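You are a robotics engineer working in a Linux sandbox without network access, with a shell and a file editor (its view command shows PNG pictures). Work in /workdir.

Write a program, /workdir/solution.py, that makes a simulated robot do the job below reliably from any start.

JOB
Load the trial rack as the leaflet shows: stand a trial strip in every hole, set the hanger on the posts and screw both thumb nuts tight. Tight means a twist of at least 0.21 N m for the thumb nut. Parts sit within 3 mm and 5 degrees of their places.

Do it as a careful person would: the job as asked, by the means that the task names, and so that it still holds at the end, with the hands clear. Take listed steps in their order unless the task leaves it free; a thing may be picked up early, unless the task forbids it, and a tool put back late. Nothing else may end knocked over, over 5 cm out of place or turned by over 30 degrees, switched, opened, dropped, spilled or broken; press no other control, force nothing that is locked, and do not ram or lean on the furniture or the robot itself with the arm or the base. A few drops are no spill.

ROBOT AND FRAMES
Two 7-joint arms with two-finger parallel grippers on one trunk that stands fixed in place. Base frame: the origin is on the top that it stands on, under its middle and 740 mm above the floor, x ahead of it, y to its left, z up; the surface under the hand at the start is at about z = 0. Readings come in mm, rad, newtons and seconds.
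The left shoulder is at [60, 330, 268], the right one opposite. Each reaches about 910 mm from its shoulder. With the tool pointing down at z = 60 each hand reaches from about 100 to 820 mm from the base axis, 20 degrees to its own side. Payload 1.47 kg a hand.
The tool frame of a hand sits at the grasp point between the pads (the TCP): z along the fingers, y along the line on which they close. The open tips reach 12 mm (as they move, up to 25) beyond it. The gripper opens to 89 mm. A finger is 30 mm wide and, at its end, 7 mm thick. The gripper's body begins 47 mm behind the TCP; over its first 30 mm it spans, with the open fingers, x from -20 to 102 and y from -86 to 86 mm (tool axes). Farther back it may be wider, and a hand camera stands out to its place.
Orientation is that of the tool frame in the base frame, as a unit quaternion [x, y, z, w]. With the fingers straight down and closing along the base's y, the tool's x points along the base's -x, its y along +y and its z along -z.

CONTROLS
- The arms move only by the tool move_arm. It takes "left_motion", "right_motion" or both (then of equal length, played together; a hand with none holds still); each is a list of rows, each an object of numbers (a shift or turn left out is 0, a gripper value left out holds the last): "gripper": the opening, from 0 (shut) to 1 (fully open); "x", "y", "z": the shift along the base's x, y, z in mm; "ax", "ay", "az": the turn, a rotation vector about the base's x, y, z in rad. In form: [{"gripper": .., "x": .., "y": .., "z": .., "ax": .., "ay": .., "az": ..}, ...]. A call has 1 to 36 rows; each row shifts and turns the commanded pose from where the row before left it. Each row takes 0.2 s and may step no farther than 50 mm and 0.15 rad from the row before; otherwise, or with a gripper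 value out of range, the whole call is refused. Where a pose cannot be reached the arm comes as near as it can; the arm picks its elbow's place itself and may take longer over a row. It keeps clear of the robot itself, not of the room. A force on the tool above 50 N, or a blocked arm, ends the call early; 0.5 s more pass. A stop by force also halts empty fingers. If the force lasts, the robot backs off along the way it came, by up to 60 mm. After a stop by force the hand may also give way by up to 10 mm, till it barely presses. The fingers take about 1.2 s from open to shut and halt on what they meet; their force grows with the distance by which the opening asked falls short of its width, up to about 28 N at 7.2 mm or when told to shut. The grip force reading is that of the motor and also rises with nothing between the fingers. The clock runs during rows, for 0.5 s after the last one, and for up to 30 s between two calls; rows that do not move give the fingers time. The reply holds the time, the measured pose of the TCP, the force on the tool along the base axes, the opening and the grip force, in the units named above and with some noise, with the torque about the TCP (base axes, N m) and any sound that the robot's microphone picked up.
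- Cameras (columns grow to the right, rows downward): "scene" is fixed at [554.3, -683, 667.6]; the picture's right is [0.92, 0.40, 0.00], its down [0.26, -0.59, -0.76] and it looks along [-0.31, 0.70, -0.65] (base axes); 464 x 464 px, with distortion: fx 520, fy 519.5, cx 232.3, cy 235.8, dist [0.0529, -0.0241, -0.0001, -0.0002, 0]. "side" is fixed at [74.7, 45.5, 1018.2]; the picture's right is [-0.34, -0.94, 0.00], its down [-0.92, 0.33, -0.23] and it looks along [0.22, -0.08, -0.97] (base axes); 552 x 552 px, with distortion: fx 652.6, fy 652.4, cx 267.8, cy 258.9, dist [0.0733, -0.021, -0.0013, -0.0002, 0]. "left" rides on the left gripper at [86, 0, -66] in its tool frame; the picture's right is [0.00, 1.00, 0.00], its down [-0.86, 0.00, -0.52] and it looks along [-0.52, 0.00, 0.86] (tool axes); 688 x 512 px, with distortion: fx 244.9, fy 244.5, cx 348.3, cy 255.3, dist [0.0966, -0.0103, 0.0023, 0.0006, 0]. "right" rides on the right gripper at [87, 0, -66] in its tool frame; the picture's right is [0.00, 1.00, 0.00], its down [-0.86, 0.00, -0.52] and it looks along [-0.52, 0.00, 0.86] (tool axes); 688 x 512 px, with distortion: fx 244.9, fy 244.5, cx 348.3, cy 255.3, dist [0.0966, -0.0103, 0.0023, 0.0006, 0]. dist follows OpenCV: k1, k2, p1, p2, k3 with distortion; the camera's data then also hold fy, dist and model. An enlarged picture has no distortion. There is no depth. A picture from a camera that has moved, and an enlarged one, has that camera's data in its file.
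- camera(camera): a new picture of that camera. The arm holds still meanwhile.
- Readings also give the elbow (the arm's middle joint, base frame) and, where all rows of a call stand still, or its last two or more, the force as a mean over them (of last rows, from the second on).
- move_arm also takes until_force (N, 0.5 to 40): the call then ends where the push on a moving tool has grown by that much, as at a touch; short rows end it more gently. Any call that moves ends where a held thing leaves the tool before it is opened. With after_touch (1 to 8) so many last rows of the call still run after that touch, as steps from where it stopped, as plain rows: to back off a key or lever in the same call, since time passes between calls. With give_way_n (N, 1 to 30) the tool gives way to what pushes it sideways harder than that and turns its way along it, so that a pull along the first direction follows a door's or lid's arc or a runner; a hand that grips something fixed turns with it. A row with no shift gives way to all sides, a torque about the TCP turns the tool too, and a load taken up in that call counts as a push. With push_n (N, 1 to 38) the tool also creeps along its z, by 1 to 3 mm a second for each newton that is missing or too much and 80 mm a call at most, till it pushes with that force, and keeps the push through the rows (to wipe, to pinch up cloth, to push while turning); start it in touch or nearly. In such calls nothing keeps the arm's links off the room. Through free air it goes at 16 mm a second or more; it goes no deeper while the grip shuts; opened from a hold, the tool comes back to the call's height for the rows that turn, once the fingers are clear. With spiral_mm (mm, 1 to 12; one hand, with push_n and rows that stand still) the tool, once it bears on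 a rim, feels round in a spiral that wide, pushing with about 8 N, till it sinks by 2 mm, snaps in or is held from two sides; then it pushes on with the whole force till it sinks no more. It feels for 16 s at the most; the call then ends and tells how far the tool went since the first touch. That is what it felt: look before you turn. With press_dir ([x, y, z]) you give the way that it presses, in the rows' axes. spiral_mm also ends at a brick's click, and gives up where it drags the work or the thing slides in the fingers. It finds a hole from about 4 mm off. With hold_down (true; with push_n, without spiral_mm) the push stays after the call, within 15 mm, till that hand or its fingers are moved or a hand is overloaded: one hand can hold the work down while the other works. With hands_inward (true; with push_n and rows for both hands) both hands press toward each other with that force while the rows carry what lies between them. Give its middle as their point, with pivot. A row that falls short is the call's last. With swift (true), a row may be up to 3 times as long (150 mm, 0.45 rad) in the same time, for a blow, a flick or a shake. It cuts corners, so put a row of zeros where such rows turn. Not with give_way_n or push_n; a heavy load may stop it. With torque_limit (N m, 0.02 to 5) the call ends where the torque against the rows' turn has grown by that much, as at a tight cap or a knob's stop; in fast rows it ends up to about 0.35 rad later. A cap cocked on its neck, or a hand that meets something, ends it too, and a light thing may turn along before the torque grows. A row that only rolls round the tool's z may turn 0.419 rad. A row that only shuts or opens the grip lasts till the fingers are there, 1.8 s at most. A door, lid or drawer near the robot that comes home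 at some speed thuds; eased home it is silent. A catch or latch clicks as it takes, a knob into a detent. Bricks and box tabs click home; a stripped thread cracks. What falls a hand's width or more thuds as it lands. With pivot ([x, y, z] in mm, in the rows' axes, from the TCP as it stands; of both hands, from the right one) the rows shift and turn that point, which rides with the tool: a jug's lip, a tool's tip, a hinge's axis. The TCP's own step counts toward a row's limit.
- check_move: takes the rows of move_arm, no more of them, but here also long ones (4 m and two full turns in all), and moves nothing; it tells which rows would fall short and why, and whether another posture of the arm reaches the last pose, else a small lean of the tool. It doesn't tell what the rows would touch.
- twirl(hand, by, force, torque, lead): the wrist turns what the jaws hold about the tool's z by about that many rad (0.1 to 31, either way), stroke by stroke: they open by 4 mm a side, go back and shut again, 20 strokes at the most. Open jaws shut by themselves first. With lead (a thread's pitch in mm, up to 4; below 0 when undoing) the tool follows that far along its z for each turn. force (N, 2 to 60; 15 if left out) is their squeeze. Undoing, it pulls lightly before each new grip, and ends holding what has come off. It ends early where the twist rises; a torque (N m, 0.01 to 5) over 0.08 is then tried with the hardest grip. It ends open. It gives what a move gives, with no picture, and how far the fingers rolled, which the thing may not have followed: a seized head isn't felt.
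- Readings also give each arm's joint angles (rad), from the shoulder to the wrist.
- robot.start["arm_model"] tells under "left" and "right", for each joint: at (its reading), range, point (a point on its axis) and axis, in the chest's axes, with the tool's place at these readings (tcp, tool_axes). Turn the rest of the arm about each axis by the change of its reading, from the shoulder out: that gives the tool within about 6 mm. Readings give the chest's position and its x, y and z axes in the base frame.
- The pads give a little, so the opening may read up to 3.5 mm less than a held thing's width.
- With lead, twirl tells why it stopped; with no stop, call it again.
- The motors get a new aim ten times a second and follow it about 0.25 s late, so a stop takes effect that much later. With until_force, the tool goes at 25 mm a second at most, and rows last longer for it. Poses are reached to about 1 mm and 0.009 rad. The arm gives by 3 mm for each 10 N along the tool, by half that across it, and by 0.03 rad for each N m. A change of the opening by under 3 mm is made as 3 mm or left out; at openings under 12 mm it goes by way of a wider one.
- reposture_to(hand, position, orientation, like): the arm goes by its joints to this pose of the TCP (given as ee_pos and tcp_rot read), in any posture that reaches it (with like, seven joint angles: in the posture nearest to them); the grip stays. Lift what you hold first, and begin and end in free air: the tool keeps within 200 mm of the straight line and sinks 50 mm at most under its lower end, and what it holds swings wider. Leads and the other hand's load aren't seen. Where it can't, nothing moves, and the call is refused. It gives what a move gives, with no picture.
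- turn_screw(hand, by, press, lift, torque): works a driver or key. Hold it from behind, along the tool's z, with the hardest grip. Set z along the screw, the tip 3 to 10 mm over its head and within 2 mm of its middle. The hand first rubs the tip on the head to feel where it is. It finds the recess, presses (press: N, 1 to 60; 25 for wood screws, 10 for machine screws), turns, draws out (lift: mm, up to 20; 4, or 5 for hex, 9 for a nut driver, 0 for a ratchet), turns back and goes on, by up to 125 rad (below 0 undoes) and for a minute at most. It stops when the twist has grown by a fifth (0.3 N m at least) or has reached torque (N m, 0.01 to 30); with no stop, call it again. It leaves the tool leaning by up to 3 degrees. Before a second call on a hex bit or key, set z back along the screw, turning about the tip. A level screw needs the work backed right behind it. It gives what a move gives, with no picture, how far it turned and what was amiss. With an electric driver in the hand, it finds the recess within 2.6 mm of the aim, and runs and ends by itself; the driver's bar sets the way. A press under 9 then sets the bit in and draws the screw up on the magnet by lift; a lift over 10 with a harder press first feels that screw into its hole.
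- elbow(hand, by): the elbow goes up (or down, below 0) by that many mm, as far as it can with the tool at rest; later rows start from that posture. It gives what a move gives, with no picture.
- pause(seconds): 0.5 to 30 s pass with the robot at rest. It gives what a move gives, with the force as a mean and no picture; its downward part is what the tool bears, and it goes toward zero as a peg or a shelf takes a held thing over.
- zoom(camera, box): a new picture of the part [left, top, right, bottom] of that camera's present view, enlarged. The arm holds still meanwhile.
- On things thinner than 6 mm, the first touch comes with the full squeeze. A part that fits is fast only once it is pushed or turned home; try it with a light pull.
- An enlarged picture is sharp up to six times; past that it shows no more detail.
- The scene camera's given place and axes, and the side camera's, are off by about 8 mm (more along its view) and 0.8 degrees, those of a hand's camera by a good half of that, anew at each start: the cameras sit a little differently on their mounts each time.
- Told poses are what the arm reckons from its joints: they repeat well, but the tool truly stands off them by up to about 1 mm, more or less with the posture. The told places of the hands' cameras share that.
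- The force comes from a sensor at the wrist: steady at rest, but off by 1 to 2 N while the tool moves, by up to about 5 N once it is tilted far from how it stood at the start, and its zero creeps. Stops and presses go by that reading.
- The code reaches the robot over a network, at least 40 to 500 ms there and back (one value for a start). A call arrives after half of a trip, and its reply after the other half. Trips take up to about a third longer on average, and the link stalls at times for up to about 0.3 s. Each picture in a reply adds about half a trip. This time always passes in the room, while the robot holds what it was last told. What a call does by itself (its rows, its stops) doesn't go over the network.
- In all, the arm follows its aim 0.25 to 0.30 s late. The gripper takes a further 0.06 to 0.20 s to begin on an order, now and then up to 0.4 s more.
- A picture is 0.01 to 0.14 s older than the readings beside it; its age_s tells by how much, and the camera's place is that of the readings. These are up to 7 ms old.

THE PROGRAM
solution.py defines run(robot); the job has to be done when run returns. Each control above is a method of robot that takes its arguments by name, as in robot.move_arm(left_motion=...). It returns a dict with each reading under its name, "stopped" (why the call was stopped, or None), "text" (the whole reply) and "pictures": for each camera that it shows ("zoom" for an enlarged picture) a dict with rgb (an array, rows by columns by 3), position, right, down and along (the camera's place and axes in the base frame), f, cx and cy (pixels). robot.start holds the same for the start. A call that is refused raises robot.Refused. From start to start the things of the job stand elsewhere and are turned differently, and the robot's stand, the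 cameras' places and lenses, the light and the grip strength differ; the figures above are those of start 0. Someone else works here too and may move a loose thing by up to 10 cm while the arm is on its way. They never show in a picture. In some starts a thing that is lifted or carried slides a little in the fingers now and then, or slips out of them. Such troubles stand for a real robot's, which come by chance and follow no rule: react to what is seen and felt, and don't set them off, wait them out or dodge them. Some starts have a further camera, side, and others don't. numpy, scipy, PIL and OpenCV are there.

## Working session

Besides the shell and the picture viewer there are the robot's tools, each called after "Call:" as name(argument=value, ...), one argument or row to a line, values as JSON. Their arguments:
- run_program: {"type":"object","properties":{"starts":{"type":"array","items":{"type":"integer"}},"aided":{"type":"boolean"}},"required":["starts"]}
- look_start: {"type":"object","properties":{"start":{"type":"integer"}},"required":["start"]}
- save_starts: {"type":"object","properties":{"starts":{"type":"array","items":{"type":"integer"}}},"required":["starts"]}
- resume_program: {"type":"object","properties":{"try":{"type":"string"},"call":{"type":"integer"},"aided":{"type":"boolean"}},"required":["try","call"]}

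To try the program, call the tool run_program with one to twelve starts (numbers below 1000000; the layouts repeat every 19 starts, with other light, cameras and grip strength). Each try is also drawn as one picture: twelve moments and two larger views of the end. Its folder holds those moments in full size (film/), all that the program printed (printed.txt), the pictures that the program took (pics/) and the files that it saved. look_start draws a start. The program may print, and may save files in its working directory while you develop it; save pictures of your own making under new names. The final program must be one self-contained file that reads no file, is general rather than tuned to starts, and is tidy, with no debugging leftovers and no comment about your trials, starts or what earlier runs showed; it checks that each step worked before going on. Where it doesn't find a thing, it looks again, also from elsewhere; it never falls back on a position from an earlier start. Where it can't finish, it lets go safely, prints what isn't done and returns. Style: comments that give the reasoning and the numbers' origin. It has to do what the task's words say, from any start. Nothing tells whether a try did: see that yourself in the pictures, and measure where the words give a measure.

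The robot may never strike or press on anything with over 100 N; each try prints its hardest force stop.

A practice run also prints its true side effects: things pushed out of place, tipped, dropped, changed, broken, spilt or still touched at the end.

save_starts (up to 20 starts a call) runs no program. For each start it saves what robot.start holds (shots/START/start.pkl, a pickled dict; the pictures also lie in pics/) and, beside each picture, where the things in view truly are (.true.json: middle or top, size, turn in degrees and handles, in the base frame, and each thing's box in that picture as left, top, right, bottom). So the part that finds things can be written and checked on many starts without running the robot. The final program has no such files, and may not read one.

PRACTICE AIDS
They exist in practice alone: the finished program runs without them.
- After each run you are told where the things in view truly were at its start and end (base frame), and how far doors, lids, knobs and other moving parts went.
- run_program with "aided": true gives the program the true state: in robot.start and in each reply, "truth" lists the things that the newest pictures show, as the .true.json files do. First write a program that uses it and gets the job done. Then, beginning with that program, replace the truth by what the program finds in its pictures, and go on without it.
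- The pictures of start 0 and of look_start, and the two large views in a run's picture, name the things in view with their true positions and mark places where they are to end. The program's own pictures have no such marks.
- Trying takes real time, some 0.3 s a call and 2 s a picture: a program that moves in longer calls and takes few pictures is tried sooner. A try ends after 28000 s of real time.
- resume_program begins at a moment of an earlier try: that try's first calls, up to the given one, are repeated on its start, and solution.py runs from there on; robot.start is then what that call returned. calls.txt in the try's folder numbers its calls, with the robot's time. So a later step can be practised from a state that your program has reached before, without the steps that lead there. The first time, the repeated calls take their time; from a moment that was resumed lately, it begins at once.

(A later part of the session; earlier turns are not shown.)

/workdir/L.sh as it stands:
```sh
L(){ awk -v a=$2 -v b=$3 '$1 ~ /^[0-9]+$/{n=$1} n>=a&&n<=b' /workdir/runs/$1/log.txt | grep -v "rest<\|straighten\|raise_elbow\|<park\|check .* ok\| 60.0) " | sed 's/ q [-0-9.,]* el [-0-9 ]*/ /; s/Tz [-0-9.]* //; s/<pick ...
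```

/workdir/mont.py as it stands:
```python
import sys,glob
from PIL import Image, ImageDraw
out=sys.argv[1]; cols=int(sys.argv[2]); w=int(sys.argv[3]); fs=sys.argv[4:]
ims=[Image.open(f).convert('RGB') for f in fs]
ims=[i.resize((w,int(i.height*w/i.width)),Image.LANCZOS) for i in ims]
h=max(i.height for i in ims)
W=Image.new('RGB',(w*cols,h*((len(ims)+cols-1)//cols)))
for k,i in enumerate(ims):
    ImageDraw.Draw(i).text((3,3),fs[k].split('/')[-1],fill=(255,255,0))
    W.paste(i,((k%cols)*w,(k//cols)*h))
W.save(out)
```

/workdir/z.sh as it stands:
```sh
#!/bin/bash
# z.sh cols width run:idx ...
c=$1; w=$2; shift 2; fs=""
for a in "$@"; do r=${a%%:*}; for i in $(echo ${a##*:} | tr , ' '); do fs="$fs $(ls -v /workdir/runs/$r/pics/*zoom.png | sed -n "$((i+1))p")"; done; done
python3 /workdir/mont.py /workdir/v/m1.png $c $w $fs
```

```bash
cd /workdir; n=$(grep "ZOOM.*find_nut" runs/031_start150/log.txt | awk '{print $3}' | sed -n "1p;4p;5p;6p" | paste -sd,); ./z.sh 4 400 031_start149:0,1,2,3,4,5,6,7,8,9,10,11,12,13,14,15 031_start150:$n
```

```text
(no output)
```

View /workdir/v/m1.png

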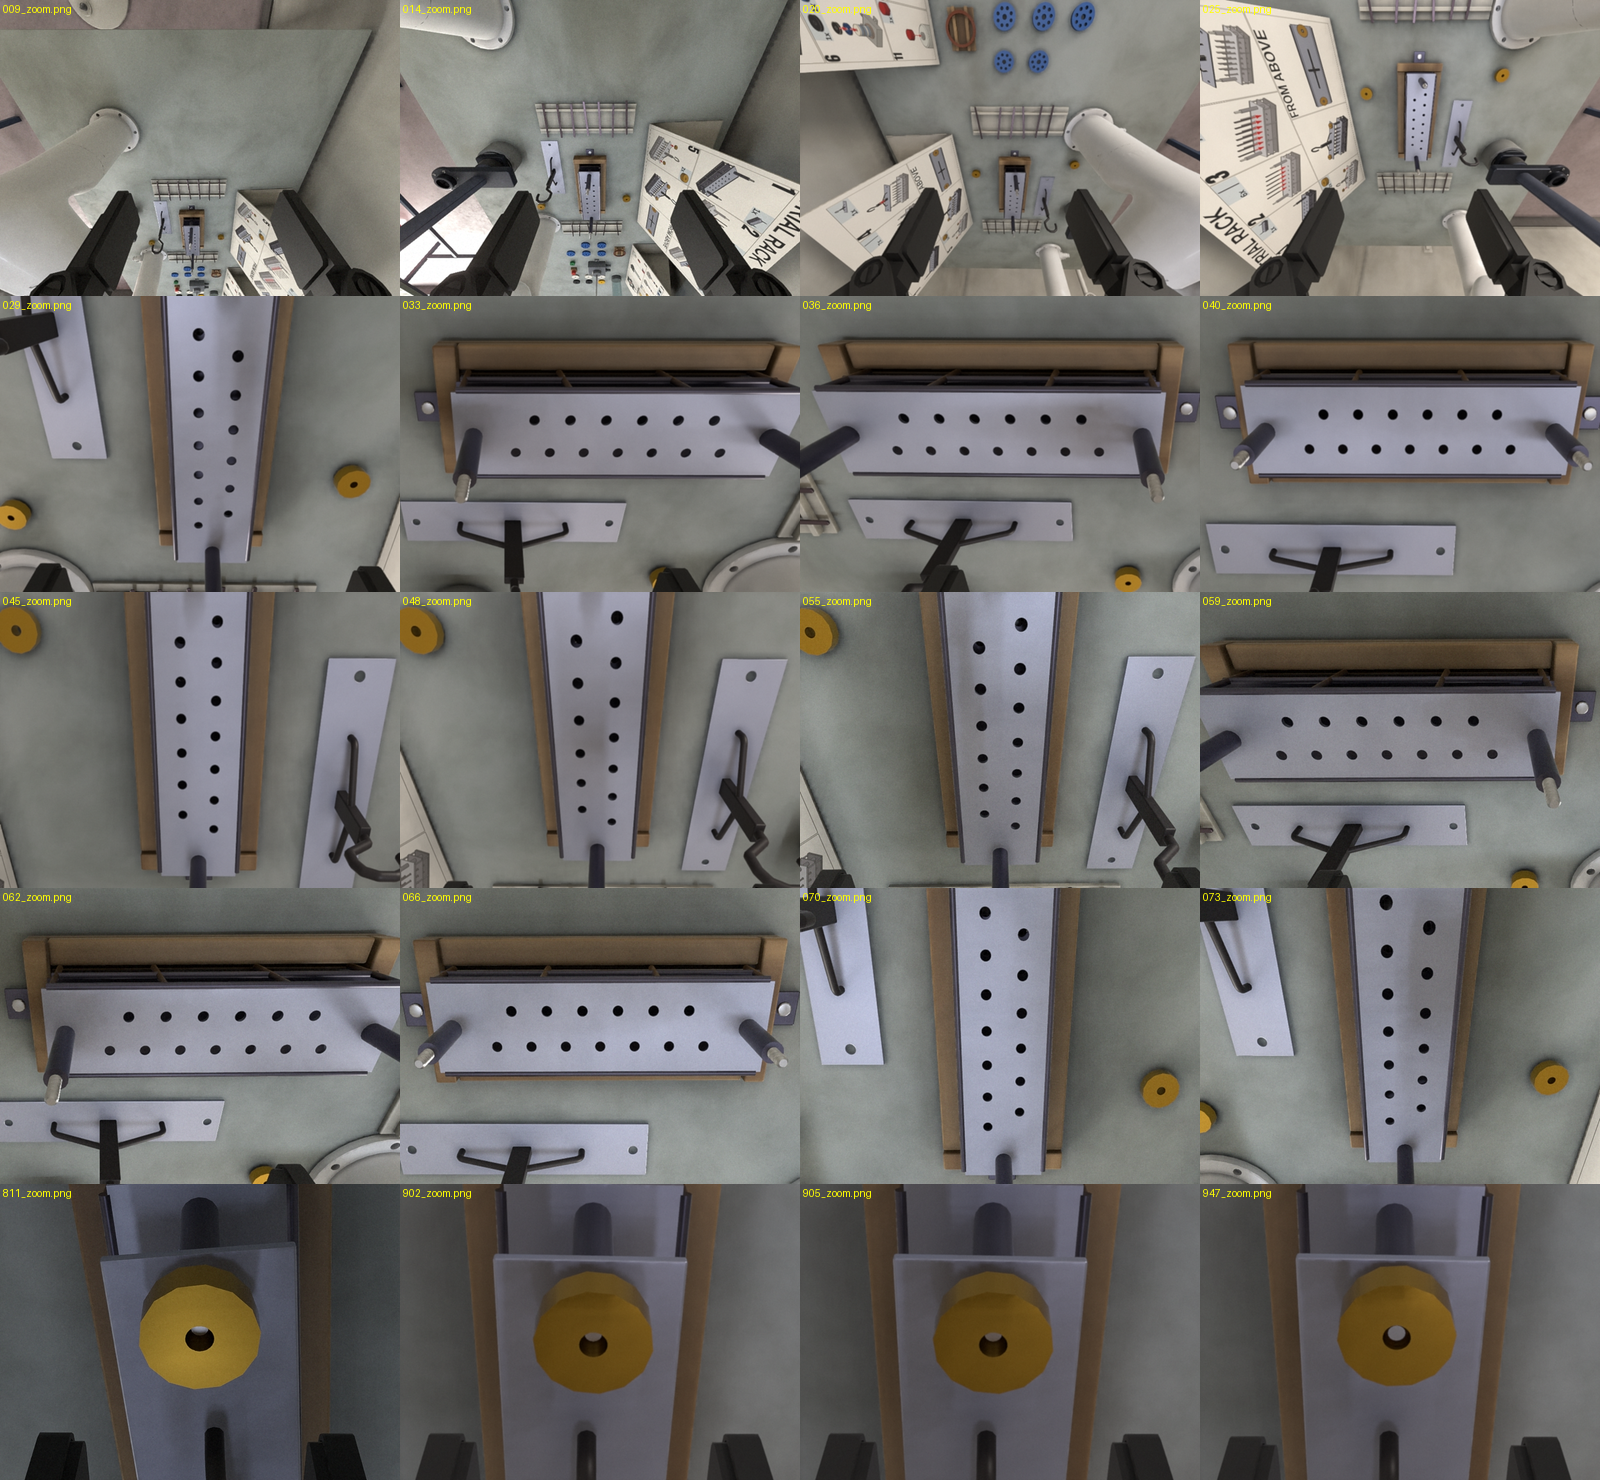

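```bash
cd /workdir; for r in runs/031_*; do echo "$r: $(grep -A6 'ZOOM.*find_nut' $r/log.txt | grep 'fit nut' | awk '{print $NF}' | paste -sd' ') | pick $(grep -A8 'ZOOM.*look<pick_up<start_nut' $r/log.txt | grep 'fit nut' | awk '{print $NF}' | paste -sd' ') | insp $(grep 'best.*next' $r/log.txt | sed 's/.*tilt \([0-9.]*\) .*share \(.*\) next/\1:\2 n/' | head -4| paste -sd',') | tighten calls $(grep -c '<tighten' $r/log.txt)"; done; grep "tighten" runs/031_start139/log.txt | grep -v "rest<\|raise_elbow\|park" | sed 's/ q [-0-9.,]* el [-0-9 ]*/ /' | cut -c1-150 | head -70; cat src/c12.py
```

```text
runs/031_start133: 0.51 0.48 | pick 0.55 0.56 | insp 0.3:0.48 n 180 0.38,146.2:0.22 n 23 0.19,1.9:0.29 n 179 0.24,0.9:0.44 n 178 0.34 | tighten calls 107
runs/031_start134: 0.51 0.52 | pick 0.52 0.50 | insp 0.3:0.49 n 180 0.35,2.2:0.50 n 178 0.38 | tighten calls 116
runs/031_start135: 0.15 0.46 | pick 0.52 0.56 | insp 0.7:0.49 n 180 0.36,0.9:0.45 n 179 0.31,111.5:0.19 n 87 0.18,100.5:0.13 n 62 0.12 | tighten calls 58
runs/031_start136: 0.51 0.52 | pick 0.51 0.50 | insp 0.6:0.45 n 179 0.33,0.4:0.52 n 180 0.36 | tighten calls 111
runs/031_start137: 0.48 0.48 | pick 0.55 0.55 | insp 1.2:0.36 n 171 0.31,1.3:0.44 n 178 0.34,0.4:0.53 n 180 0.38 | tighten calls 112
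runs/031_start138: 0.46 0.48 | pick 0.45 0.46 | insp 0.2:0.48 n 179 0.37,0.2:0.50 n 180 0.37 | tighten calls 117
runs/031_start139: 0.47 0.50 | pick 0.54 0.49 | insp 0.2:0.48 n 180 0.37,1.2:0.46 n 180 0.35 | tighten calls 112
runs/031_start141: 0.48 0.52 | pick 0.54 0.45 | insp 0.4:0.50 n 180 0.37,0.1:0.53 n 179 0.39 | tighten calls 162
runs/031_start142: 0.47 0.10 0.45 | pick 0.49 0.56 0.56 0.54 | insp 0.4:0.38 n 178 0.34,104.6:0.29 n 96 0.19,103.0:0.22 n 88 0.17,79.3:0.15 n 96 0.14 | tighten calls 111
runs/031_start146: 0.47 0.51 | pick 0.54 0.49 | insp 0.6:0.54 n 180 0.40,0.3:0.48 n 180 0.35 | tighten calls 111
runs/031_start149:  | pick  | insp  | tighten calls 0
runs/031_start150: 0.47 0.55 0.31 0.30 0.32 0.32 0.32 0.32 0.32 | pick 0.53 0.54 | insp 0.5:0.48 n 179 0.36,0.2:0.54 n 180 0.39 | tighten calls 200
664 1121 R move<travel<find_nut<tighten [354.1  22.6 210. ] 82.7 [ 0.2 -0.1] F -0.4 0.5 0.1 Tz 0.0 op 35.6 
666 ZOOM 79 right look<find_nut<tighten
667 1126 R move<tighten [354.4  22.3 178.7] -154.9 [0.3 0.1] F -0.3 0.3 -0.2 Tz 0.01 op 35.6 
668 1129 R feel<tighten [354.9  21.8 144.2] -154.9 [-0.  -0.4] F -0.2 0.3 0.0 Tz 0.0 op 35.6 
670 1131 R grip<tighten [354.6  22.4 144.5] -154.9 [ 0.1 -0.3] F -1.1 2.8 0.5 Tz 0.0 op 27.6 
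671 1140 R turn<tighten [355.3  21.4 143.8] -39.9 [0.2 0.2] F 0.0 1.2 -1.9 Tz 0.02 op 27.6 
672 1142 R grip<tighten [355.3  21.3 144.3] -39.9 [0.2 0.2] F -0.2 0.1 -0.1 Tz 0.0 op 36.9 
673 1144 R turn<tighten [354.9  21.7 144.2] -154.9 [ 0.  -0.1] F -0.5 0.3 0.0 Tz -0.01 op 36.9 
674 1146 R grip<tighten [354.9  21.6 144.2] -154.9 [-0.1 -0.1] F -0.5 0.0 0.1 Tz 0.02 op 26.8 
675 1152 R turn<tighten [354.9  21.5 143.5] -40.0 [0.4 0.1] F 0.0 0.5 0.2 Tz 0.03 op 26.0 
676 1153 R grip<tighten [354.8  21.5 144.5] -40.1 [0.4 0.1] F -0.2 0.2 0.0 Tz 0.0 op 36.9 
677 1156 R turn<tighten [355.3  21.9 144.5] -154.7 [-0.2 -0.2] F -0.3 0.2 0.1 Tz 0.0 op 36.9 
678 1158 R grip<tighten [355.2  22.  144.6] -154.8 [-0.2 -0.2] F -0.3 0.2 0.1 Tz 0.02 op 28.1 
679 1164 R turn<tighten [355.3  22.3 143.9] -39.9 [0.3 0.1] F -0.8 3.0 0.0 Tz 0.03 op 28.1 
680 1165 R grip<tighten [355.4  21.8 144.1] -39.9 [0.3 0.1] F -0.1 0.3 0.0 Tz 0.0 op 36.9 
681 1168 R turn<tighten [355.4  21.7 144.6] -154.6 [ 0.1 -0.2] F -0.1 0.4 0.0 Tz 0.0 op 36.9 
682 1170 R grip<tighten [355.3  21.6 144.2] -154.7 [ 0.  -0.1] F -0.5 0.7 -0.1 Tz 0.03 op 26.8 
683 1177 R turn<tighten [355.2  21.1 143.4] -39.9 [-0.1  0.1] F -0.2 0.5 0.0 Tz 0.0 op 26.0 
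684 1179 R grip<tighten [355.5  21.5 144.1] -39.9 [ 0.1 -0. ] F -0.5 0.3 0.1 Tz 0.0 op 36.9 
685 1182 R turn<tighten [355.5  21.8 144.2] -154.8 [-0.   0.1] F -0.3 0.0 -0.1 Tz 0.01 op 36.9 
686 1183 R grip<tighten [355.5  21.8 144.3] -154.9 [-0.   0.1] F -0.1 0.0 0.0 Tz 0.02 op 28.1 
687 1190 R turn<tighten [355.3  21.5 144. ] -39.9 [0.1 0.2] F -0.6 1.7 -1.2 Tz -0.02 op 28.1 
688 1192 R grip<tighten [355.1  21.4 144.5] -40.0 [0.1 0.1] F -0.3 0.5 -0.2 Tz 0.0 op 36.9 
689 1195 R turn<tighten [355.2  21.4 144.5] -154.8 [-0.1 -0. ] F -0.2 0.2 -0.3 Tz 0.01 op 36.9 
690 1196 R grip<tighten [355.3  21.4 144.5] -155.0 [-0.1 -0. ] F -0.1 0.4 -0.2 Tz 0.03 op 26.8 
691 1203 R turn<tighten [355.7  21.4 143.8] -39.9 [ 0.2 -0.1] F -0.3 0.6 0.0 Tz 0.03 op 26.0 
692 1204 R grip<tighten [355.7  21.4 143.8] -39.9 [ 0.2 -0.1] F -0.1 0.4 -0.1 Tz 0.0 op 37.2 
693 1207 R turn<tighten [355.4  22.  144.2] -154.6 [-0.1 -0.1] F -0.4 0.3 0.1 Tz 0.0 op 37.2 
694 1208 R grip<tighten [355.5  21.6 144.1] -155.2 [-0.1 -0.1] F -0.2 -0.4 0.0 Tz 0.01 op 28.1 
695 1216 R turn<tighten [355.3  21.5 143.5] -40.2 [0.1 0.1] F -0.4 0.8 -1.7 Tz 0.03 op 28.1 
696 1218 R grip<tighten [355.2  21.4 144.3] -40.2 [0.1 0.1] F -0.2 0.2 -0.1 Tz 0.0 op 36.9 
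697 1221 R turn<tighten [355.3  21.6 144.4] -154.6 [ 0. -0.] F -0.5 0.0 -0.2 Tz 0.0 op 36.9 
698 1222 R grip<tighten [355.3  21.7 144.4] -154.7 [ 0. -0.] F -0.5 0.8 0.0 Tz 0.02 op 26.8 
699 1230 R turn<tighten [354.8  21.7 143.9] -39.4 [0.  0.1] F -0.1 1.1 -0.3 Tz 0.01 op 26.0 
700 1232 R grip<tighten [355.2  21.8 144. ] -39.9 [-0.1  0.1] F -0.2 0.3 -0.1 Tz 0.0 op 37.2 
701 1235 R turn<tighten [355.3  21.7 143.7] -154.5 [ 0. -0.] F -0.2 0.3 -0.3 Tz 0.01 op 37.2 
702 1236 R grip<tighten [355.6  21.9 144.6] -154.6 [ 0.1 -0.2] F -0.2 1.9 0.3 Tz 0.02 op 28.1 
703 1242 R turn<tighten [354.9  21.6 144.3] 22.4 [-0.   0.2] F -0.3 0.2 -0.2 Tz -0.08 op 28.1 STOP stopped in row 23 (right hand): the torque grew by 
704 1243 R grip<tighten [354.9  21.6 144.2] 22.4 [-0.   0.2] F -0.3 0.3 -0.3 Tz 0.0 op 36.9 
705 1245 R turn<tighten [355.1  21.6 144.3] -154.7 [ 0. -0.] F -0.5 0.2 0.0 Tz 0.0 op 36.9 
707 1247 R grip<tighten [355.   21.6 144.5] -154.9 [ 0. -0.] F -0.4 0.5 -0.1 Tz 0.0 op 28.1 
708 1249 R turn<tighten [355.   21.7 144.5] -158.5 [ 0. -0.] F -0.2 0.3 -0.1 Tz 0.11 op 28.1 
709 1250 R turn<tighten [355.   21.7 144.5] -162.3 [ 0. -0.] F -0.2 0.1 -0.1 Tz 0.09 op 28.1 
710 1251 R turn<tighten [355.   21.7 144.5] -166.2 [ 0. -0.] F -0.4 0.2 0.1 Tz 0.13 op 28.1 
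711 1252 R turn<tighten [354.9  21.7 144.5] -170.2 [ 0. -0.] F -0.1 0.0 -0.1 Tz 0.15 op 28.1 
712 1254 R turn<tighten [354.8  21.8 144.5] -174.3 [-0.1 -0. ] F -0.3 0.2 0.2 Tz 0.09 op 27.6 
713 1255 R turn<tighten [354.8  21.8 144.4] -178.5 [-0.1 -0.1] F -0.4 0.3 -0.1 Tz 0.03 op 27.3 
714 1256 R turn<tighten [354.8  21.8 144.4] 177.4 [-0.1 -0.1] F -0.5 0.2 0.5 Tz -0.02 op 26.8 
715 1257 R turn<tighten [354.8  21.9 144.4] 173.6 [-0.  -0.1] F -0.5 0.2 -0.1 Tz 0.09 op 26.0 
716 1258 R turn<tighten [354.8  21.9 144.4] 169.8 [-0.1 -0.1] F -0.5 0.2 0.2 Tz 0.23 op 26.0 
717 1260 R turn<tighten [354.7  22.  144.4] 166.0 [-0.1 -0.1] F 0.0 0.5 -0.1 Tz 0.24 op 26.0 
718 1261 R turn<tighten [354.8  22.  144.4] 162.1 [-0.1 -0.1] F 0.1 0.1 0.0 Tz 0.32 op 26.0 
719 1262 R turn<tighten [354.8  22.1 144.4] 158.2 [-0.1 -0.1] F 0.3 0.2 0.0 Tz 0.33 op 26.0 
720 1264 R turn<tighten [354.8  22.4 144.3] 154.2 [-0.1 -0.2] F 1.7 2.1 -0.2 Tz 0.41 op 26.5 
721 1265 R grip<tighten [355.4  21.6 144.3] 153.7 [-0.1 -0.2] F -0.2 0.2 0.0 Tz 0.0 op 37.2 
915 1509 L move<travel<find_nut<tighten [ 354.5 -164.3  209.7] -87.2 [-0.   0.3] F -0.5 1.4 0.7 Tz -0.02 op 37.7 
917 ZOOM 90 left look<find_nut<tighten
918 1514 L move<tighten [ 352.8 -163.8  180.2] 40.3 [0.  0.3] F -0.5 1.2 0.4 Tz -0.02 op 37.7 
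919 1516 L feel<tighten [ 352.4 -164.2  143.1] 40.1 [ 0.2 -0.4] F -0.3 1.3 0.6 Tz -0.02 op 37.7 
921 1518 L settle<tighten [ 352.5 -165.8  142.4] 39.6 [ 0.6 -0.6] F -0.5 1.4 0.5 Tz -0.03 op 37.7 
923 1520 L settle<tighten [ 352.3 -164.5  141.8] 39.7 [-0.2 -0.8] F -0.6 1.3 0.4 Tz -0.03 op 37.7 
925 1523 L grip<tighten [ 352.4 -164.6  141.9] 39.7 [-0.2 -0.8] F -0.9 1.7 0.7 Tz -0.01 op 26.8 
926 1530 L turn<tighten [ 353.3 -164.3  141.1] 145.4 [0.7 0. ] F 1.6 3.1 0.5 Tz 0.0 op 26.0 
927 1531 L grip<tighten [ 352.5 -164.6  142. ] 145.3 [0.5 0.3] F -0.6 1.4 0.6 Tz -0.02 op 36.9 
928 1534 L turn<tighten [ 352.5 -164.7  141.8] 40.2 [ 0.1 -0.5] F -0.6 1.1 0.4 Tz -0.02 op 36.9 
929 1535 L grip<tighten [ 352.3 -164.8  141.8] 40.2 [ 0.1 -0.5] F -0.8 1.3 0.6 Tz -0.02 op 27.6 
930 1542 L turn<tighten [ 352.9 -164.7  141.5] 145.7 [ 0.8 -0. ] F 2.2 1.7 0.6 Tz 0.0 op 27.6 
931 1544 L grip<tighten [ 352.5 -164.9  141.8] 145.6 [0.5 0.3] F -0.5 1.3 0.4 Tz -0.03 op 37.7 
932 1547 L turn<tighten [ 352.4 -164.8  141.7] 40.3 [-0.1 -0.7] F -0.5 1.4 0.4 Tz -0.02 op 37.7 
933 1548 L grip<tighten [ 352.3 -164.7  141.8] 40.2 [-0.1 -0.7] F -0.6 1.7 0.7 Tz -0.02 op 27.6 
from ds import *
def rim(r,z,count,face,sense=1): return circle([0,0,z],r,count,sense)+[0,0,0,0,0,face]
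def mk(R=13.8,h=10,r=7.5,b=3.2):
    return Turned("nut",np.vstack([rim(R,7,36,1),rim(R,7-h,36,-1),rim(r,-7,18,-1),rim(b,7,18,1,-1),rim(b,-7,18,-1,-1)]),(8,5,3,2,1,1),tint=yellow)
S=mk()
def starts():
    return [Rot.identity(),Rot.from_euler('x',180,degrees=True)]+[Rot.from_euler('yz',(t,a),degrees=True) for t in(35,90,145) for a in range(0,360,60)]
def show(v,p,S=S):
    c=proj(v,p.at); k=150/(v.lens[0,0]*22/v.pose.local(p.at)[2])
    im=cv2.warpAffine(v.rgb,np.array([[k,0,150-k*c[0]],[0,k,150-k*c[1]]]),(300,300)).astype(np.uint8)
    for q in proj(v,p(S.contour(p.local(v.pose.at),False)[0])): cv2.circle(im,tuple((150+k*(q-c)).round().astype(int).tolist()),1,(0,255,255),-1)
    return im
tilt=lambda p:np.degrees(np.arccos(p.axes[2,2]))
if __name__=='__main__':
  ims=[]
  for run,idx,c in(('027_start97',(85,87),(162,-169)),('027_start97',(85,88),(162,-169)),('027_start130',(82,84),(317,-221)),('027_start131',(85,86),(210,116)),('027_start97',(82,83),(112,-82)),('027_start99',(93,96),(403,-150))):
    L=views(run); V=[view(L[i]) for i in idx]; t=time.time()
    R=sorted([S.fit(V,Pose([c[0]+2,c[1]-2,10],r),(10,10,10,40,40,0)) for r in starts()],key=lambda r:-r[1])
    print(run,'%.1fs'%(time.time()-t),R[0][0].at,[(round(tilt(p)),round(s*126)) for p,s in R[:14]]); ims+=[show(v,R[0][0]) for v in V]
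  tile(ims,6,'../v/m1.png')
```

```bash
cd /workdir; . ./L.sh; T(){ awk -v a=$2 -v b=$3 '$1>=a && $1<=b' runs/$1/log.txt | grep "turn<tighten\|fit nut" | sed 's/.*\] \([-0-9.]*\) \[.*Tz \([-0-9.]*\) op \([0-9.]*\).* el [-0-9 ]*\(STOP\)\?.*/\1:\2:\3\4/' | paste -sd' '; }; echo 150; T 031_start150 860 965; echo 141; T 031_start141 660 905; echo; L 031_start139 722 900 200 | grep "best\|leads\|T thumb\|travel<look" | cut -c1-150 | head -24; echo 142; L 031_start142 660 800 220 | grep -v "tighten\|ZOOM" | cut -c1-220 | head -70
```

```text
150
141.5:-0.08:25.7 40.0:-0.06:36.7 -85.9:-0.11:26.1STOP 40.0:-0.06:36.7 36.1:-0.04:27.3 32.0:-0.03:27.3 28.1:-0.03:26.9 23.9:-0.03:26.9 19.9:-0.02:25.7 16.2:-0.04:25.7 12.1:-0.03:25.7 8.1:-0.04:25.7 4.0:-0.03:25.7 -0.0:-0.02:25.7 -124.5:-0.1:26.1STOP 40.2:-0.06:36.7 36.3:-0.04:27.7 32.3:-0.04:27.7 28.4:-0.04:27.7 24.2:-0.03:27.7 20.4:-0.03:27.7 16.4:-0.03:27.7 12.2:-0.05:27.7 8.3:-0.05:27.7 4.4:-0.04:27.7 0.3:-0.02:27.7 -54.2:-0.11:28.1STOP 40.5:-0.07:36.7 36.4:-0.03:27.7 32.2:-0.04:27.7 28.5:-0.04:27.7 24.1:-0.04:27.7 20.5:-0.05:27.7 16.4:-0.03:27.7 12.3:-0.03:27.7 8.4:-0.03:27.7 4.2:-0.03:27.7 0.2:-0.04:27.7 -173.7:-0.08:28.1STOP 40.2:-0.06:36.7 36.4:-0.09:27.3 32.3:-0.05:25.7 28.4:-0.03:25.7 24.5:-0.05:25.7 20.1:-0.05:25.7 16.6:-0.04:25.7 12.1:-0.04:25.7 8.1:-0.04:25.7 4.4:-0.03:25.7 0.3:-0.03:25.7
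141
-39.7:0.01:27.6 -148.0:0.02:36.9 -40.0:0.0:26.0 -147.7:0.01:36.9 -40.2:0.03:27.6 -147.5:0.02:36.9 -39.6:-0.03:26.0 -148.0:0.02:36.9 -40.0:0.02:27.6 -147.8:0.01:36.9 -40.2:-0.01:25.6 -147.6:0.01:36.9 -39.7:-0.01:27.6 -148.0:0.02:36.9 -40.1:-0.02:26.0 -147.7:0.02:36.9 32.6:-0.02:27.6STOP -148.0:0.01:37.6 -151.3:0.19:27.6 -155.6:0.23:27.6 -159.2:0.17:27.6 -163.8:0.09:27.9 -167.8:0.06:27.9 -171.6:0.1:27.9 -175.5:0.1:27.9 -179.3:0.17:27.9 176.6:0.13:27.9 172.3:0.08:27.6 -158.3:-0.06:25.6STOP -147.7:0.02:37.2 -151.8:-0.02:26.8 -155.8:0.03:26.0 -159.1:0.3:26.0 -163.4:0.39:26.4 -173.8:-0.01:26.0STOP 40.3:0.02:36.9 36.4:0.05:27.2 32.4:0.05:27.2 28.4:0.05:27.2 24.4:0.04:27.2 20.5:0.05:27.2 16.3:0.05:27.2 12.4:0.05:27.2 8.1:0.05:27.2 4.4:0.05:27.2 0.6:0.04:27.2 150.9:0.01:27.6 40.2:0.04:37.6 151.1:0.05:25.6 40.4:0.01:36.9 151.6:0.04:27.9 40.6:0.03:36.9 151.4:0.04:25.6 40.1:0.02:36.9 151.6:0.03:27.9 40.2:0.02:36.9 151.0:0.05:25.6 40.1:0.03:37.2 151.2:0.05:27.9 40.4:0.03:36.9 -143.7:-0.08:26.0STOP 40.6:0.03:37.2 36.7:0.1:26.0 32.5:0.16:26.0 28.6:0.21:26.0 24.5:0.23:26.0 21.0:0.32:26.0 17.0:0.27:26.0 13.2:0.41:26.0

 T thumb nut (356.0, 22.0, 122.0) -1.0 0
728 1278 L move<travel<look_at<inspect<parts [154.6 75.7 334.1] 89.8 [ 0.2 -0.3] F -0.3 1.5 0.1 op 88.9 
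733 1285 L move<travel<look_at<inspect<parts [294.5 56.6 334.2] -14.8 [ 0. -0.] F -0.4 1.1 0.5 op 88.9 
 best [156.87 -92.07 7.02] yaw -119.7 tilt 1.2 to -1 share 0.46 next 180 0.35
 T thumb nut (347.0, -156.0, 159.0) 25.0 0
 best [ 344.78 -156.27 158.44] yaw -161.6 tilt 0.2 to -21 share 0.47
 T thumb nut (348.0, -155.0, 160.0) 24.0 0
 best [ 346.13 -155.99 159.94] yaw -162.0 tilt 0.0 to -43 share 0.45
 T thumb nut (347.0, -155.0, 159.0) 25.0 1
 best [ 345.98 -155.69 158.28] yaw -161.7 tilt 0.5 to -7 share 0.46
 T thumb nut (347.0, -154.0, 160.0) 25.0 0
 best [ 345.82 -154.92 159.3 ] yaw -161.7 tilt 0.2 to -66 share 0.45
 T thumb nut (347.0, -155.0, 159.0) 25.0 0
 best [ 345.78 -155.83 158.22] yaw -161.7 tilt 0.2 to -21 share 0.46
142
704 1207 R move<travel<find_nut<nut_tight [357.7 73.7 209.4] 84.3 [-0.1 0.1] F -0.2 0.5 -0.5 op 37.4 
 T rack hanger (356.0, -19.0, 178.0) -91.0 0
 T thumb nut (356.0, 74.0, 122.0) 111.0 0
 fit nut [357.9 74.38 122.32] yaw 0.0 d [ 0.43 0.96 -2.68 0. 0. 0. ] share 0.46
708 1214 R move<travel<look_at<inspect<parts [ 369.1 -255.7 335. ] -105.2 [ 0.3 -0.2] F 0.0 0.5 -0.6 op 88.4 
712 1222 R move<travel<look_at<inspect<parts [ 367.7 -166.9 335.1] 105.0 [ 0.3 -0. ] F 0.2 0.2 -0.6 op 88.4 
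 best [ 557.02 -235.8 9.55] yaw 143.0 tilt 104.6 to -91 share 0.29 next 96 0.19
717 1230 R move<travel<look_at<inspect<parts [ 506.5 -405.5 332.9] -45.0 [ 0.3 -0.4] F -0.2 0.6 -0.5 op 88.4 
724 1238 L move<travel<look_at<inspect<parts [406.4 169.6 333.6] 104.8 [-0.1 0.1] F 0.4 0.1 -0.2 op 88.8 
728 1246 L move<travel<look_at<inspect<parts [407.9 81.2 333.7] -105.1 [-0.2 0. ] F 0.6 0.0 0.0 op 88.8 
 best [565.37 176.61 32.78] yaw -34.2 tilt 103.0 to 89 share 0.22 next 88 0.17
 best [592.61 229.34 24.06] yaw -36.0 tilt 79.3 to -74 share 0.15 next 96 0.14
732 1255 L move<travel<look_at<inspect<parts [545. 320.7 333.9] 44.9 [-0.1 0.2] F 0.4 0.1 0.0 op 88.8 
 best [601.78 234.2 6.59] yaw -0.0 tilt 1.2 to 89 share 0.35 next 70 0.20
736 1262 L move<travel<look_at<inspect<parts [403.6 275.9 333.6] 105.1 [-0.3 0. ] F 0.4 0.3 0.0 op 88.8 
740 1269 L move<travel<look_at<inspect<parts [402.1 187.8 333.4] -105.0 [-0.2 0. ] F 0.5 0.3 -0.3 op 88.8 
 best [601.8 234.8 7.06] yaw -60.2 tilt 0.8 to 167 share 0.48 next 180 0.37
744 1278 L move<travel [598.1 350. 335.7] 91.6 [-19.8 -1. ] F 0.7 -0.1 0.0 op 39.6 
745 1286 L feel<reach_in [601.3 288.9 166.9] 91.6 [-19.9 -0.4] F 0.4 0.0 0.2 op 39.6 
746 1291 L feel<reach_in [600.5 256.9 77.4] 91.6 [-19.9 -0.4] F 0.5 0.0 0.1 op 39.6 
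 fit nut [601.62 234.32 7.42] yaw -60.2 d [ 0.32 -0.4 0.37 0. 0. 0. ] share 0.56
749 1293 L move [601. 255.2 75.9] 92.1 [-19.9 -0.6] F 0.4 -0.1 0.3 op 39.6 
750 1296 L feel<reach_in [602. 237.7 28.3] 91.5 [-19.9 -0.4] F 0.5 0.0 0.3 op 39.6 
751 1297 L grip [601.9 237.7 28.2] 91.6 [-19.9 -0.4] F 0.5 0.0 0.5 op 0.0 
752 1298 L grip [601.9 237.7 28. ] 91.6 [-19.9 -0.4] F 0.7 -0.3 0.0 op 40.0 
PRINT Trying again: the nut was not gripped squarely.
756 1310 L move<travel<find_nut [ 357.9 -112.9 210.8] -85.5 [ 0. -0.2] F 0.4 0.1 0.0 op 36.6 
 T thumb nut (615.0, 306.0, 7.0) 139.0 0
 fit nut [ 350.82 -110.76 133.8 ] yaw 0.0 d [-7.06 1.98 8.8 0. 0. 0. ] share 0.10
760 1318 L move<travel<look_at<inspect<parts [402.8 279.6 334.4] 105.2 [-0.1 -0.3] F 0.6 -0.1 0.2 op 88.4 
764 1325 L move<travel<look_at<inspect<parts [403.7 190.7 334.2] -105.2 [-0.2 -0.1] F 0.7 0.2 0.2 op 88.4 
 best [616.7 306.48 7.1 ] yaw -0.0 tilt 0.8 to 102 share 0.40 next 178 0.31
768 1334 L move<travel [592.8 418.9 334. ] 101.7 [-19.4 -4.1] F 0.6 0.1 -0.1 op 40.0 
769 1342 L feel<reach_in [607.6 360.4 168.9] 101.7 [-19.3 -4.2] F 0.6 0.1 0.2 op 40.0 
770 1346 L feel<reach_in [612.9 328.6 80.9] 101.7 [-19.3 -4.2] F 0.6 0.2 0.3 op 40.0 
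 fit nut [616.95 306.36 7.51] yaw -0.0 d [ 0.24 -0.12 0.4 0. 0. 0. ] share 0.56
773 1348 L move [612.9 326.4 76.4] 101.6 [-19.8 -3.9] F 0.9 -0.1 0.0 op 40.0 
774 1351 L feel<reach_in [616.4 309.8 28.5] 101.5 [-19.4 -4.1] F 0.5 0.1 0.5 op 40.0 
775 1353 L grip [616.3 309.9 28.9] 101.5 [-19.4 -4.1] F 0.2 0.1 1.4 op 27.8 
776 1360 L move<travel<sight<seat<start_nut [ 405.4 -127.7 339.4] -70.0 [16.8 1.1] F 0.6 0.3 -0.7 op 27.8 
777 1362 L move<travel<sight<seat<start_nut [ 404. -105.4 275.6] -69.9 [16.6 1.1] F 0.6 0.1 -0.6 op 27.8 
PRINT Trying again: the left hand did not arrive.
781 1373 L move<travel<set_down<put_back [592.7 420.3 340.2] 101.5 [-19.4 -4.1] F 0.7 -0.2 -0.4 op 27.8 
782 1381 L feel<reach_in<set_down<put_back [608.7 358.2 175.2] 101.5 [-19.3 -3.9] F 0.6 0.2 -0.3 op 27.8 
783 1387 L feel<reach_in<set_down<put_back [615.8 309.6 50.6] 101.5 [-19.3 -4. ] F 0.4 -0.1 -0.2 op 27.8 
784 1392 L sink<set_down<put_back [616.1 309.7 28.8] 101.6 [-19.2 -4.1] F 0.8 0.2 0.6 op 27.8 TOUCH
786 1394 L grip<set_down<put_back [616. 309.7 28.7] 101.6 [-19.3 -4. ] F 0.8 0.1 0.4 op 39.6 
790 1403 L move<travel<look_at<inspect<parts [417.4 351.2 334.5] 104.8 [0.1 0.2] F 0.3 0.2 0.1 op 88.8 
 T thumb nut (617.0, 306.0, 7.0) 138.0 0
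794 1411 L move<travel<look_at<inspect<parts [418.4 262. 334.2] -104.7 [0.2 0.1] F 0.5 0.2 0.1 op 88.8 
 best [618.81 307.07 7.36] yaw 60.3 tilt 0.4 to -143 share 0.51 next 180 0.37
798 1420 L move<travel [608.2 390.9 333.9] 97.0 [-14.7 -1.6] F 0.8 0.1 0.4 op 40.3 
799 1428 L feel<reach_in [615. 343.9 160.5] 96.9 [-14.7 -2.2] F 0.8 -0.1 0.1 op 40.3 
800 1432 L feel<reach_in [616.4 322.4 79.5] 96.9 [-14.7 -2.2] F 0.8 0.1 0.1 op 40.3 
```

```bash
cd /workdir; . ./L.sh; grep -E "^(775|776|777|778|779) " runs/031_start142/log.txt | cut -c1-400; L 031_start142 803 822 200; grep -E "^(806|807|808|809|810) " runs/031_start142/log.txt | cut -c1-200; echo; L 031_start139 737 790 200 | grep -v ZOOM | cut -c1-170;  L 031_start139 896 918 200 | grep -v ZOOM | cut -c1-170; grep -n "" runs/031_start142/calls.txt | sed -n '1,3p'
```

```text
775 1353 L grip<pick_up<start_nut [616.3 309.9  28.9] 101.5 [-19.4  -4.1] F 0.2 0.1 1.4 Tz -0.05 op 27.8 q 0.4,-0.5,1.1 el 264 270 476 
776 1360 L move<travel<sight<seat<start_nut [ 405.4 -127.7  339.4] -70.0 [16.8  1.1] F 0.6 0.3 -0.7 Tz 0.02 op 27.8 q 1.0,-0.1,-0.3 el 200 113 416 
777 1362 L move<travel<sight<seat<start_nut [ 404.  -105.4  275.6] -69.9 [16.6  1.1] F 0.6 0.1 -0.6 Tz 0.01 op 27.8 q 1.1,-0.2,-0.3 el 154 162 495 
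778 1368 L move<travel<park<retire [289.1 421.2 331.2] 89.7 [0.1 0.2] F 0.7 0.3 -0.4 Tz -0.01 op 27.8 q 0.3,-0.4,1.6 el -125 413 486 
779 1369 L raise_elbow<travel<park<retire [289.1 421.3 331.2] 89.7 [0.1 0.2] F 0.7 0.2 -0.5 Tz -0.01 op 27.8 q 0.1,-0.3,1.5 el -124 360 500 
803 1434 L move [617.2 321.6 76.7] 97.4 [-15.1 -2. ] F 0.6 0.0 -0.2 op 40.3 
804 1437 L feel<reach_in [617.9 309.4 28.5] 97.0 [-15.1 -2. ] F 0.6 -0.1 0.3 op 40.3 
805 1438 L grip [617.8 309.3 28.4] 97.0 [-15.1 -2. ] F 0.3 0.1 0.1 op 28.1 
806 1446 L move<travel<sight<seat<start_nut [ 358.5 -119.4 244.4] -85.4 [14.6 1.1] F 0.2 0.2 -0.7 op 28.1 
807 1447 L move<travel<sight<seat<start_nut [ 357.5 -102.9 181.7] -85.3 [14.5 1. ] F 0.4 -0.1 -0.5 op 28.1 
809 ZOOM 96 left look<sight<seat<start_nut
 T thumb nut (357.0, -100.0, 159.0) -45.0 1
 best [358.93 -99.16 159.16] yaw -122.3 tilt 0.4 to 109 share 0.52
 fit stud [ 355.94 -111.91 130. ] yaw 94.6 d [0.98 1.86 0. 0. 0. 0. ] share 1.00
810 1449 L move<seat<start_nut [ 354.5 -115.3 180.5] -85.4 [14.6 1.1] F 0.6 0.1 -0.6 op 28.1 
811 1450 L sink<seat<start_nut [ 354.5 -115.3 165.9] -85.4 [14.6 1.1] F 0.4 0.3 -0.3 op 28.1 
813 1452 L settle<seat<start_nut [ 354.8 -115.7 165.4] -85.3 [16.1 1.1] F 0.4 0.4 -0.6 op 28.1 
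815 1454 L settle<seat<start_nut [ 354.6 -115.6 163.8] -85.5 [15.9 1.9] F 0.6 0.0 -0.7 op 28.1 
817 1457 L sink<seat<start_nut [ 354.6 -115.2 154.4] -85.5 [16. 1.9] F 0.4 -0.1 -0.4 op 28.1 
818 1459 L sink<seat<start_nut [ 354.7 -115.3 149.3] -85.3 [16. 2.] F 0.1 0.5 0.3 op 28.1 TOUCH
820 1461 L grip<start_nut [ 354.7 -115.3 149.2] -85.3 [16. 2.] F 0.3 0.2 0.1 op 36.6 
821 1462 L move<travel<find_nut [ 357.8 -112.4 210. ] -85.5 [ 0.1 -0.4] F 0.4 0.5 0.1 op 36.6 
806 1446 L move<travel<sight<seat<start_nut [ 358.5 -119.4  244.4] -85.4 [14.6  1.1] F 0.2 0.2 -0.7 Tz -0.01 op 28.1 q 0.9,0.2,-0.4 el 162 192 512 
807 1447 L move<travel<sight<seat<start_nut [ 357.5 -102.9  181.7] -85.3 [14.5  1. ] F 0.4 -0.1 -0.5 Tz 0.0 op 28.1 q 0.8,0.2,-0.4 el 161 200 516 
808 1448 L rest<look<sight<seat<start_nut [ 357.2 -102.6  180.5] -85.4 [14.6  1.1] F 0.5 0.0 -0.4 Tz 0.01 op 28.1 q 0.8,0.2,-0.4 el 162 200 516 
809 ZOOM 96 left look<sight<seat<start_nut
810 1449 L move<seat<start_nut [ 354.5 -115.3  180.5] -85.4 [14.6  1.1] F 0.6 0.1 -0.6 Tz 0.01 op 28.1 q 0.9,0.2,-0.4 el 165 192 510 

740 1298 R move<travel [156.3 -91.8 293.1] -0.5 [-0.1 0.2] F -0.4 0.2 0.0 op 40.3 
742 1307 R feel<reach_in [156.9 -91.8 116.4] -0.7 [-0.5 0. ] F -0.1 0.3 0.0 op 40.3 
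743 1309 R feel<reach_in [156.7 -91.6 83.3] -0.7 [-0.3 0. ] F -0.3 0.3 0.1 op 40.3 
 fit nut [157.6 -92.56 6.55] yaw -119.7 d [ 0.06 0.87 -0.47 0. 0. 0. ] share 0.49
746 1311 R move [157.6 -92.3 75.9] -0.7 [-0.1 -0.3] F -0.2 0.2 0.1 op 40.3 
747 1314 R feel<reach_in [157.2 -92.5 27.3] -1.3 [ 0.3 -0. ] F -0.3 0.1 0.1 op 40.3 
748 1315 R grip [157.2 -92.5 27.3] -1.3 [ 0.3 -0. ] F -0.3 0.1 0.0 op 26.0 
749 1319 R move<travel<sight<seat<start_nut [ 345.9 -155.5 179.7] -42.8 [0.1 0.2] F -0.1 0.6 -0.4 op 26.0 
 T thumb nut (347.0, -156.0, 159.0) 25.0 0
 best [ 344.78 -156.27 158.44] yaw -161.6 tilt 0.2 to -21 share 0.47
 fit stud [ 352.72 -165.9 130. ] yaw 137.2 d [-0.27 2.77 0. 0. 0. 0. ] share 0.67
752 1321 R move<seat<start_nut [ 355.1 -162.1 179. ] -42.6 [-0.1 -0.1] F -0.2 0.2 -0.8 op 26.0 
753 1323 R sink<seat<start_nut [ 355.5 -162. 165.4] -42.6 [-0.1 -0.1] F -0.2 0.3 -0.4 op 26.0 
755 1325 R settle<seat<start_nut [ 353.6 -162.2 164.8] -42.6 [ 0.2 -0.4] F -0.2 0.2 -0.2 op 26.0 
757 1326 R settle<seat<start_nut [ 355.3 -162.2 163.9] -42.7 [ 0.2 -0.4] F -0.4 0.1 -0.6 op 26.0 
759 1328 R settle<seat<start_nut [ 353.9 -162.3 162.5] -42.6 [-0.1 -1.6] F -0.3 0.1 -0.6 op 26.0 
760 1331 R sink<seat<start_nut [ 354. -161.8 157.3] -42.7 [-0.2 -1.5] F -0.3 0.3 0.5 op 26.0 TOUCH
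762 1333 R move<seat<start_nut [ 354. -162.3 169.4] -42.6 [-0.1 -1.6] F -0.4 0.1 -0.5 op 26.0 
763 1335 R move<travel<sight<seat<start_nut [ 346.5 -154.5 180.4] -43.2 [-0.1 0.1] F -0.6 0.1 -0.5 op 26.0 
 T thumb nut (348.0, -155.0, 160.0) 24.0 0
 best [ 346.13 -155.99 159.94] yaw -162.0 tilt 0.0 to -43 share 0.45
 fit stud [ 352.6 -165.5 130. ] yaw 137.2 d [0.1 2.56 0. 0. 0. 0. ] share 0.67
766 1337 R move<seat<start_nut [ 354.2 -161.5 180.5] -42.7 [ 0. -0.] F -0.4 0.3 -0.4 op 26.0 
767 1339 R sink<seat<start_nut [ 354.4 -161.4 164.4] -42.7 [ 0. -0.] F 0.1 0.1 -0.4 op 26.0 
769 1340 R settle<seat<start_nut [ 354.6 -161.7 163.2] -42.6 [0.7 0.1] F -0.1 0.2 -0.5 op 26.0 
771 1342 R settle<seat<start_nut [ 354.3 -163.3 162. ] -42.7 [1.3 0.1] F -0.2 0.2 -0.5 op 26.0 
773 1344 R settle<seat<start_nut [ 354.4 -161.9 161.7] -42.6 [1.3 0.1] F -0.2 0.3 -0.4 op 26.0 
774 1346 R sink<seat<start_nut [ 354.1 -162.3 157.3] -42.7 [1.3 0.1] F -0.4 0.4 0.0 op 26.0 TOUCH
776 1348 R move<seat<start_nut [ 353.7 -162.6 169.7] -42.6 [ 0.9 -0.2] F 0.1 0.3 -0.8 op 26.0 
777 1349 R move<seat<start_nut [ 356. -161. 169.2] -42.6 [-0.2 0.2] F -0.3 0.7 -0.7 op 26.0 
778 1350 R sink<seat<start_nut [ 355.9 -161.2 164.5] -42.6 [-0.2 0.2] F -0.2 0.4 -0.7 op 26.0 
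780 1352 R settle<seat<start_nut [ 355.9 -163.1 162.9] -42.7 [0.5 1. ] F 0.0 0.4 -0.8 op 26.0 
782 1354 R settle<seat<start_nut [ 355.9 -161.5 162.6] -42.6 [0.5 0.9] F -0.2 0.2 -0.5 op 26.0 
784 1356 R settle<seat<start_nut [ 355.4 -162.8 160.8] -42.6 [1.5 1.4] F -0.3 0.3 -0.5 op 26.0 
785 1358 R sink<seat<start_nut [ 355.4 -162.7 157.1] -42.6 [1.5 1.4] F -0.2 0.1 0.5 op 26.0 TOUCH
787 1360 R move<seat<start_nut [ 355.6 -162.5 170. ] -42.6 [1.5 1.4] F -0.2 0.3 -0.8 op 26.0 
788 1361 R move<seat<start_nut [ 354.2 -161.7 169.4] -42.8 [ 0.1 -0.4] F -0.3 0.3 -0.9 op 26.0 
789 1362 R sink<seat<start_nut [ 355. -161.3 164.1] -42.8 [ 0.1 -0.3] F -0.3 0.2 -0.8 op 26.0 
896 1480 R move<seat<start_nut [ 352.6 -160.5 169.6] -42.8 [-1. -0.2] F -0.2 0.5 -0.9 op 26.0 
897 1481 R move<seat<start_nut [ 352.8 -163.8 168.7] -42.8 [0. 0.4] F -0.2 0.3 -0.7 op 26.0 
898 1482 R sink<seat<start_nut [ 353.1 -163.6 165.2] -42.8 [-0. 0.3] F -0.6 0.3 -0.8 op 26.0 
900 1484 R settle<seat<start_nut [ 352.7 -162. 164. ] -42.8 [-0.6 0.3] F -0.1 0.1 -0.9 op 26.0 
902 1486 R settle<seat<start_nut [ 352.8 -162.1 163.7] -42.7 [-1. -0.2] F -0.5 0.3 -0.6 op 26.0 
904 1488 R settle<seat<start_nut [ 353. -162.1 161.7] -42.7 [-1.4 0.2] F -0.3 0.5 -0.6 op 26.0 
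905 1490 R sink<seat<start_nut [ 353. -162.5 154.3] -42.8 [-1.4 0.2] F -0.3 0.2 -1.0 op 26.0 
906 1492 R sink<seat<start_nut [ 352.8 -162.5 148.2] -42.8 [-1.3 0.1] F -0.8 0.0 -0.1 op 26.0 TOUCH
908 1494 R grip<start_nut [ 352.9 -162.3 148.1] -42.7 [-1.7 0.4] F -0.3 0.3 -0.2 op 37.2 
912 1507 L move<travel<find_nut [ 353.7 -164.4 210.4] -87.2 [ 0.2 -0.3] F -0.6 1.3 0.5 op 37.7 
 T thumb nut (354.0, -164.0, 128.0) 25.0 0
 fit nut [ 352.95 -164.69 128.22] yaw 0.0 d [-1.31 -0.7 3.22 0. 0. 0. ] share 0.48
915 1509 L move<travel<find_nut<tighten [ 354.5 -164.3 209.7] -87.2 [-0. 0.3] F -0.5 1.4 0.7 op 37.7 
 fit nut [ 352.93 -164.89 128.19] yaw 0.0 d [-1.34 -0.91 3.19 0. 0. 0. ] share 0.50
918 1514 L move<tighten [ 352.8 -163.8 180.2] 40.3 [0. 0.3] F -0.5 1.2 0.4 op 37.7 
1:1 7.4 s move_arm
2:2 8.4 s reposture_to
3:3 15.8 s move_arm
```

```bash
cd /workdir; cat src/seats2.py; cat src/ds.py
```

```text
from ds import *
import sys,re
import numpy as np
W=np.full((700,1400,3),255,np.uint8)
for k in (0,1):
    for r in (1,2): cv2.circle(W,(350+700*k,350),130*r,(200,200,200),1)
    cv2.line(W,(700*k,350),(700*k+700,350),(200,200,200)); cv2.line(W,(700*k+350,0),(700*k+350,700),(200,200,200))
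V=lambda s:np.array(s.split(),float)
for d in sorted(glob.glob('../runs/%s_start*'%sys.argv[1])):
    w=''; T=[]
    for l in open(d+'/log.txt'):
        m=re.match(r'\d+ \d+ ([LR]) (\S+) \[(.*?)\] (\S+) \[(.*?)\]',l)
        if 'fit nut' in l and 'sight' in w: bore=P.local(V(l.split('[')[1].split(']')[0])-[0,0,14])
        if 'fit stud' in l: stud=V(l.split('[')[1].split(']')[0])
        if 'fit nut' in l and 'find_nut' in w and T and T[-1][2]<-5:
            n=about_z(-F).apply(V(l.split('[')[1].split(']')[0])-stud)
            print(d[-2:],A,'op',op,'n',len(T),'bore',bore.round(1),'ok at',pre[:2].round(1),'nut-stud',n[:2].round(1) if A==a else '','touch %.1f'%np.mean([t[2] for t in T[:-1]] or [0])); 
            T[-1]=np.r_[pre[:2],-9]
            for t in T: cv2.circle(W,(int(350+700*(op<26.5)+130*t[0]),int(350-130*t[1])),5,(0,160,0) if t[2]<-5 else (0,0,255),-1)
            T=[]
        if not m: continue
        a,w=m[1],m[2]; P=tool_pose(V(m[3]),float(m[4]),V(m[5]))
        if w=='sink<seat<start_nut':
            t=about_z(-float(m[4])).apply(P(bore)-stud); A=a; F=float(m[4]); op=float(l.split(' op ')[1].split()[0])
            if 'STOP' in l: T.append(t)
            else: pre=t
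cv2.imwrite('../v/m1.png',W)
import glob,pickle,os,time
D=os.path.dirname(os.path.abspath(__file__))
exec(open(D+'/main.py').read() if os.path.exists(D+'/main.py') else ''.join(open(D+'/'+f).read() for f in('core.py','vis.py','shp.py')))
np.set_printoptions(precision=2,suppress=True,linewidth=170)
I=Pose([0,0,0])
def load(pat='../runs/01[67]_start*'):
    for d in sorted(glob.glob(pat)):
        L,T=pickle.load(open(d+'/log.pkl','rb'))[:2]; yield int(d.split('start')[1]),L,T
def tile(ims,cols,out):
    h=max(i.shape[0] for i in ims); w=max(i.shape[1] for i in ims); rows=-(-len(ims)//cols)
    W=np.zeros((rows*h,cols*w,3),np.uint8)
    for k,i in enumerate(ims):
        i=np.nan_to_num(i).clip(0,255).astype(np.uint8); i=i if i.ndim==3 else np.dstack([i]*3)
        W[k//cols*h:k//cols*h+i.shape[0],k%cols*w:k%cols*w+i.shape[1]]=i
    cv2.imwrite(out,W[...,::-1])
def patch(v,pose,hx,hy,res,tint=None):
    x,y=np.meshgrid(np.arange(-hx,hx,res),np.arange(hy,-hy,-res)); return v.sample(tint or(lambda r:r),pose(np.dstack([x,y,0*x])))
six=lambda p:np.r_[p.at,p.rot.as_rotvec(degrees=True)]
def views(run):
    """dev: list of (meta, View) of a run with the dev wrapper"""
    d='/workdir/runs/'+run; L=pickle.load(open(d+'/log.pkl','rb'))
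    fs=sorted(glob.glob(d+'/pics/*zoom.png'),key=lambda f:int(os.path.basename(f).split('_')[0]))
    for m,f in zip(L,fs[len(fs)-len(L):]): m['file']=f
    return L
def view(m):
    return View(dict(m,rgb=cv2.imread(m['file'])[...,::-1]),nudge(m['mount']))
def proj(v,P):
    r=v.pose.local(P)@v.lens.T; return r[...,:2]/r[...,2:]
def draw(im,v,P,c=(0,255,0),k=1):
    for p in np.reshape(proj(v,P),(-1,2)): cv2.circle(im,tuple(int(round((x+.5)*k-.5)) for x in p),1,c,-1)
```

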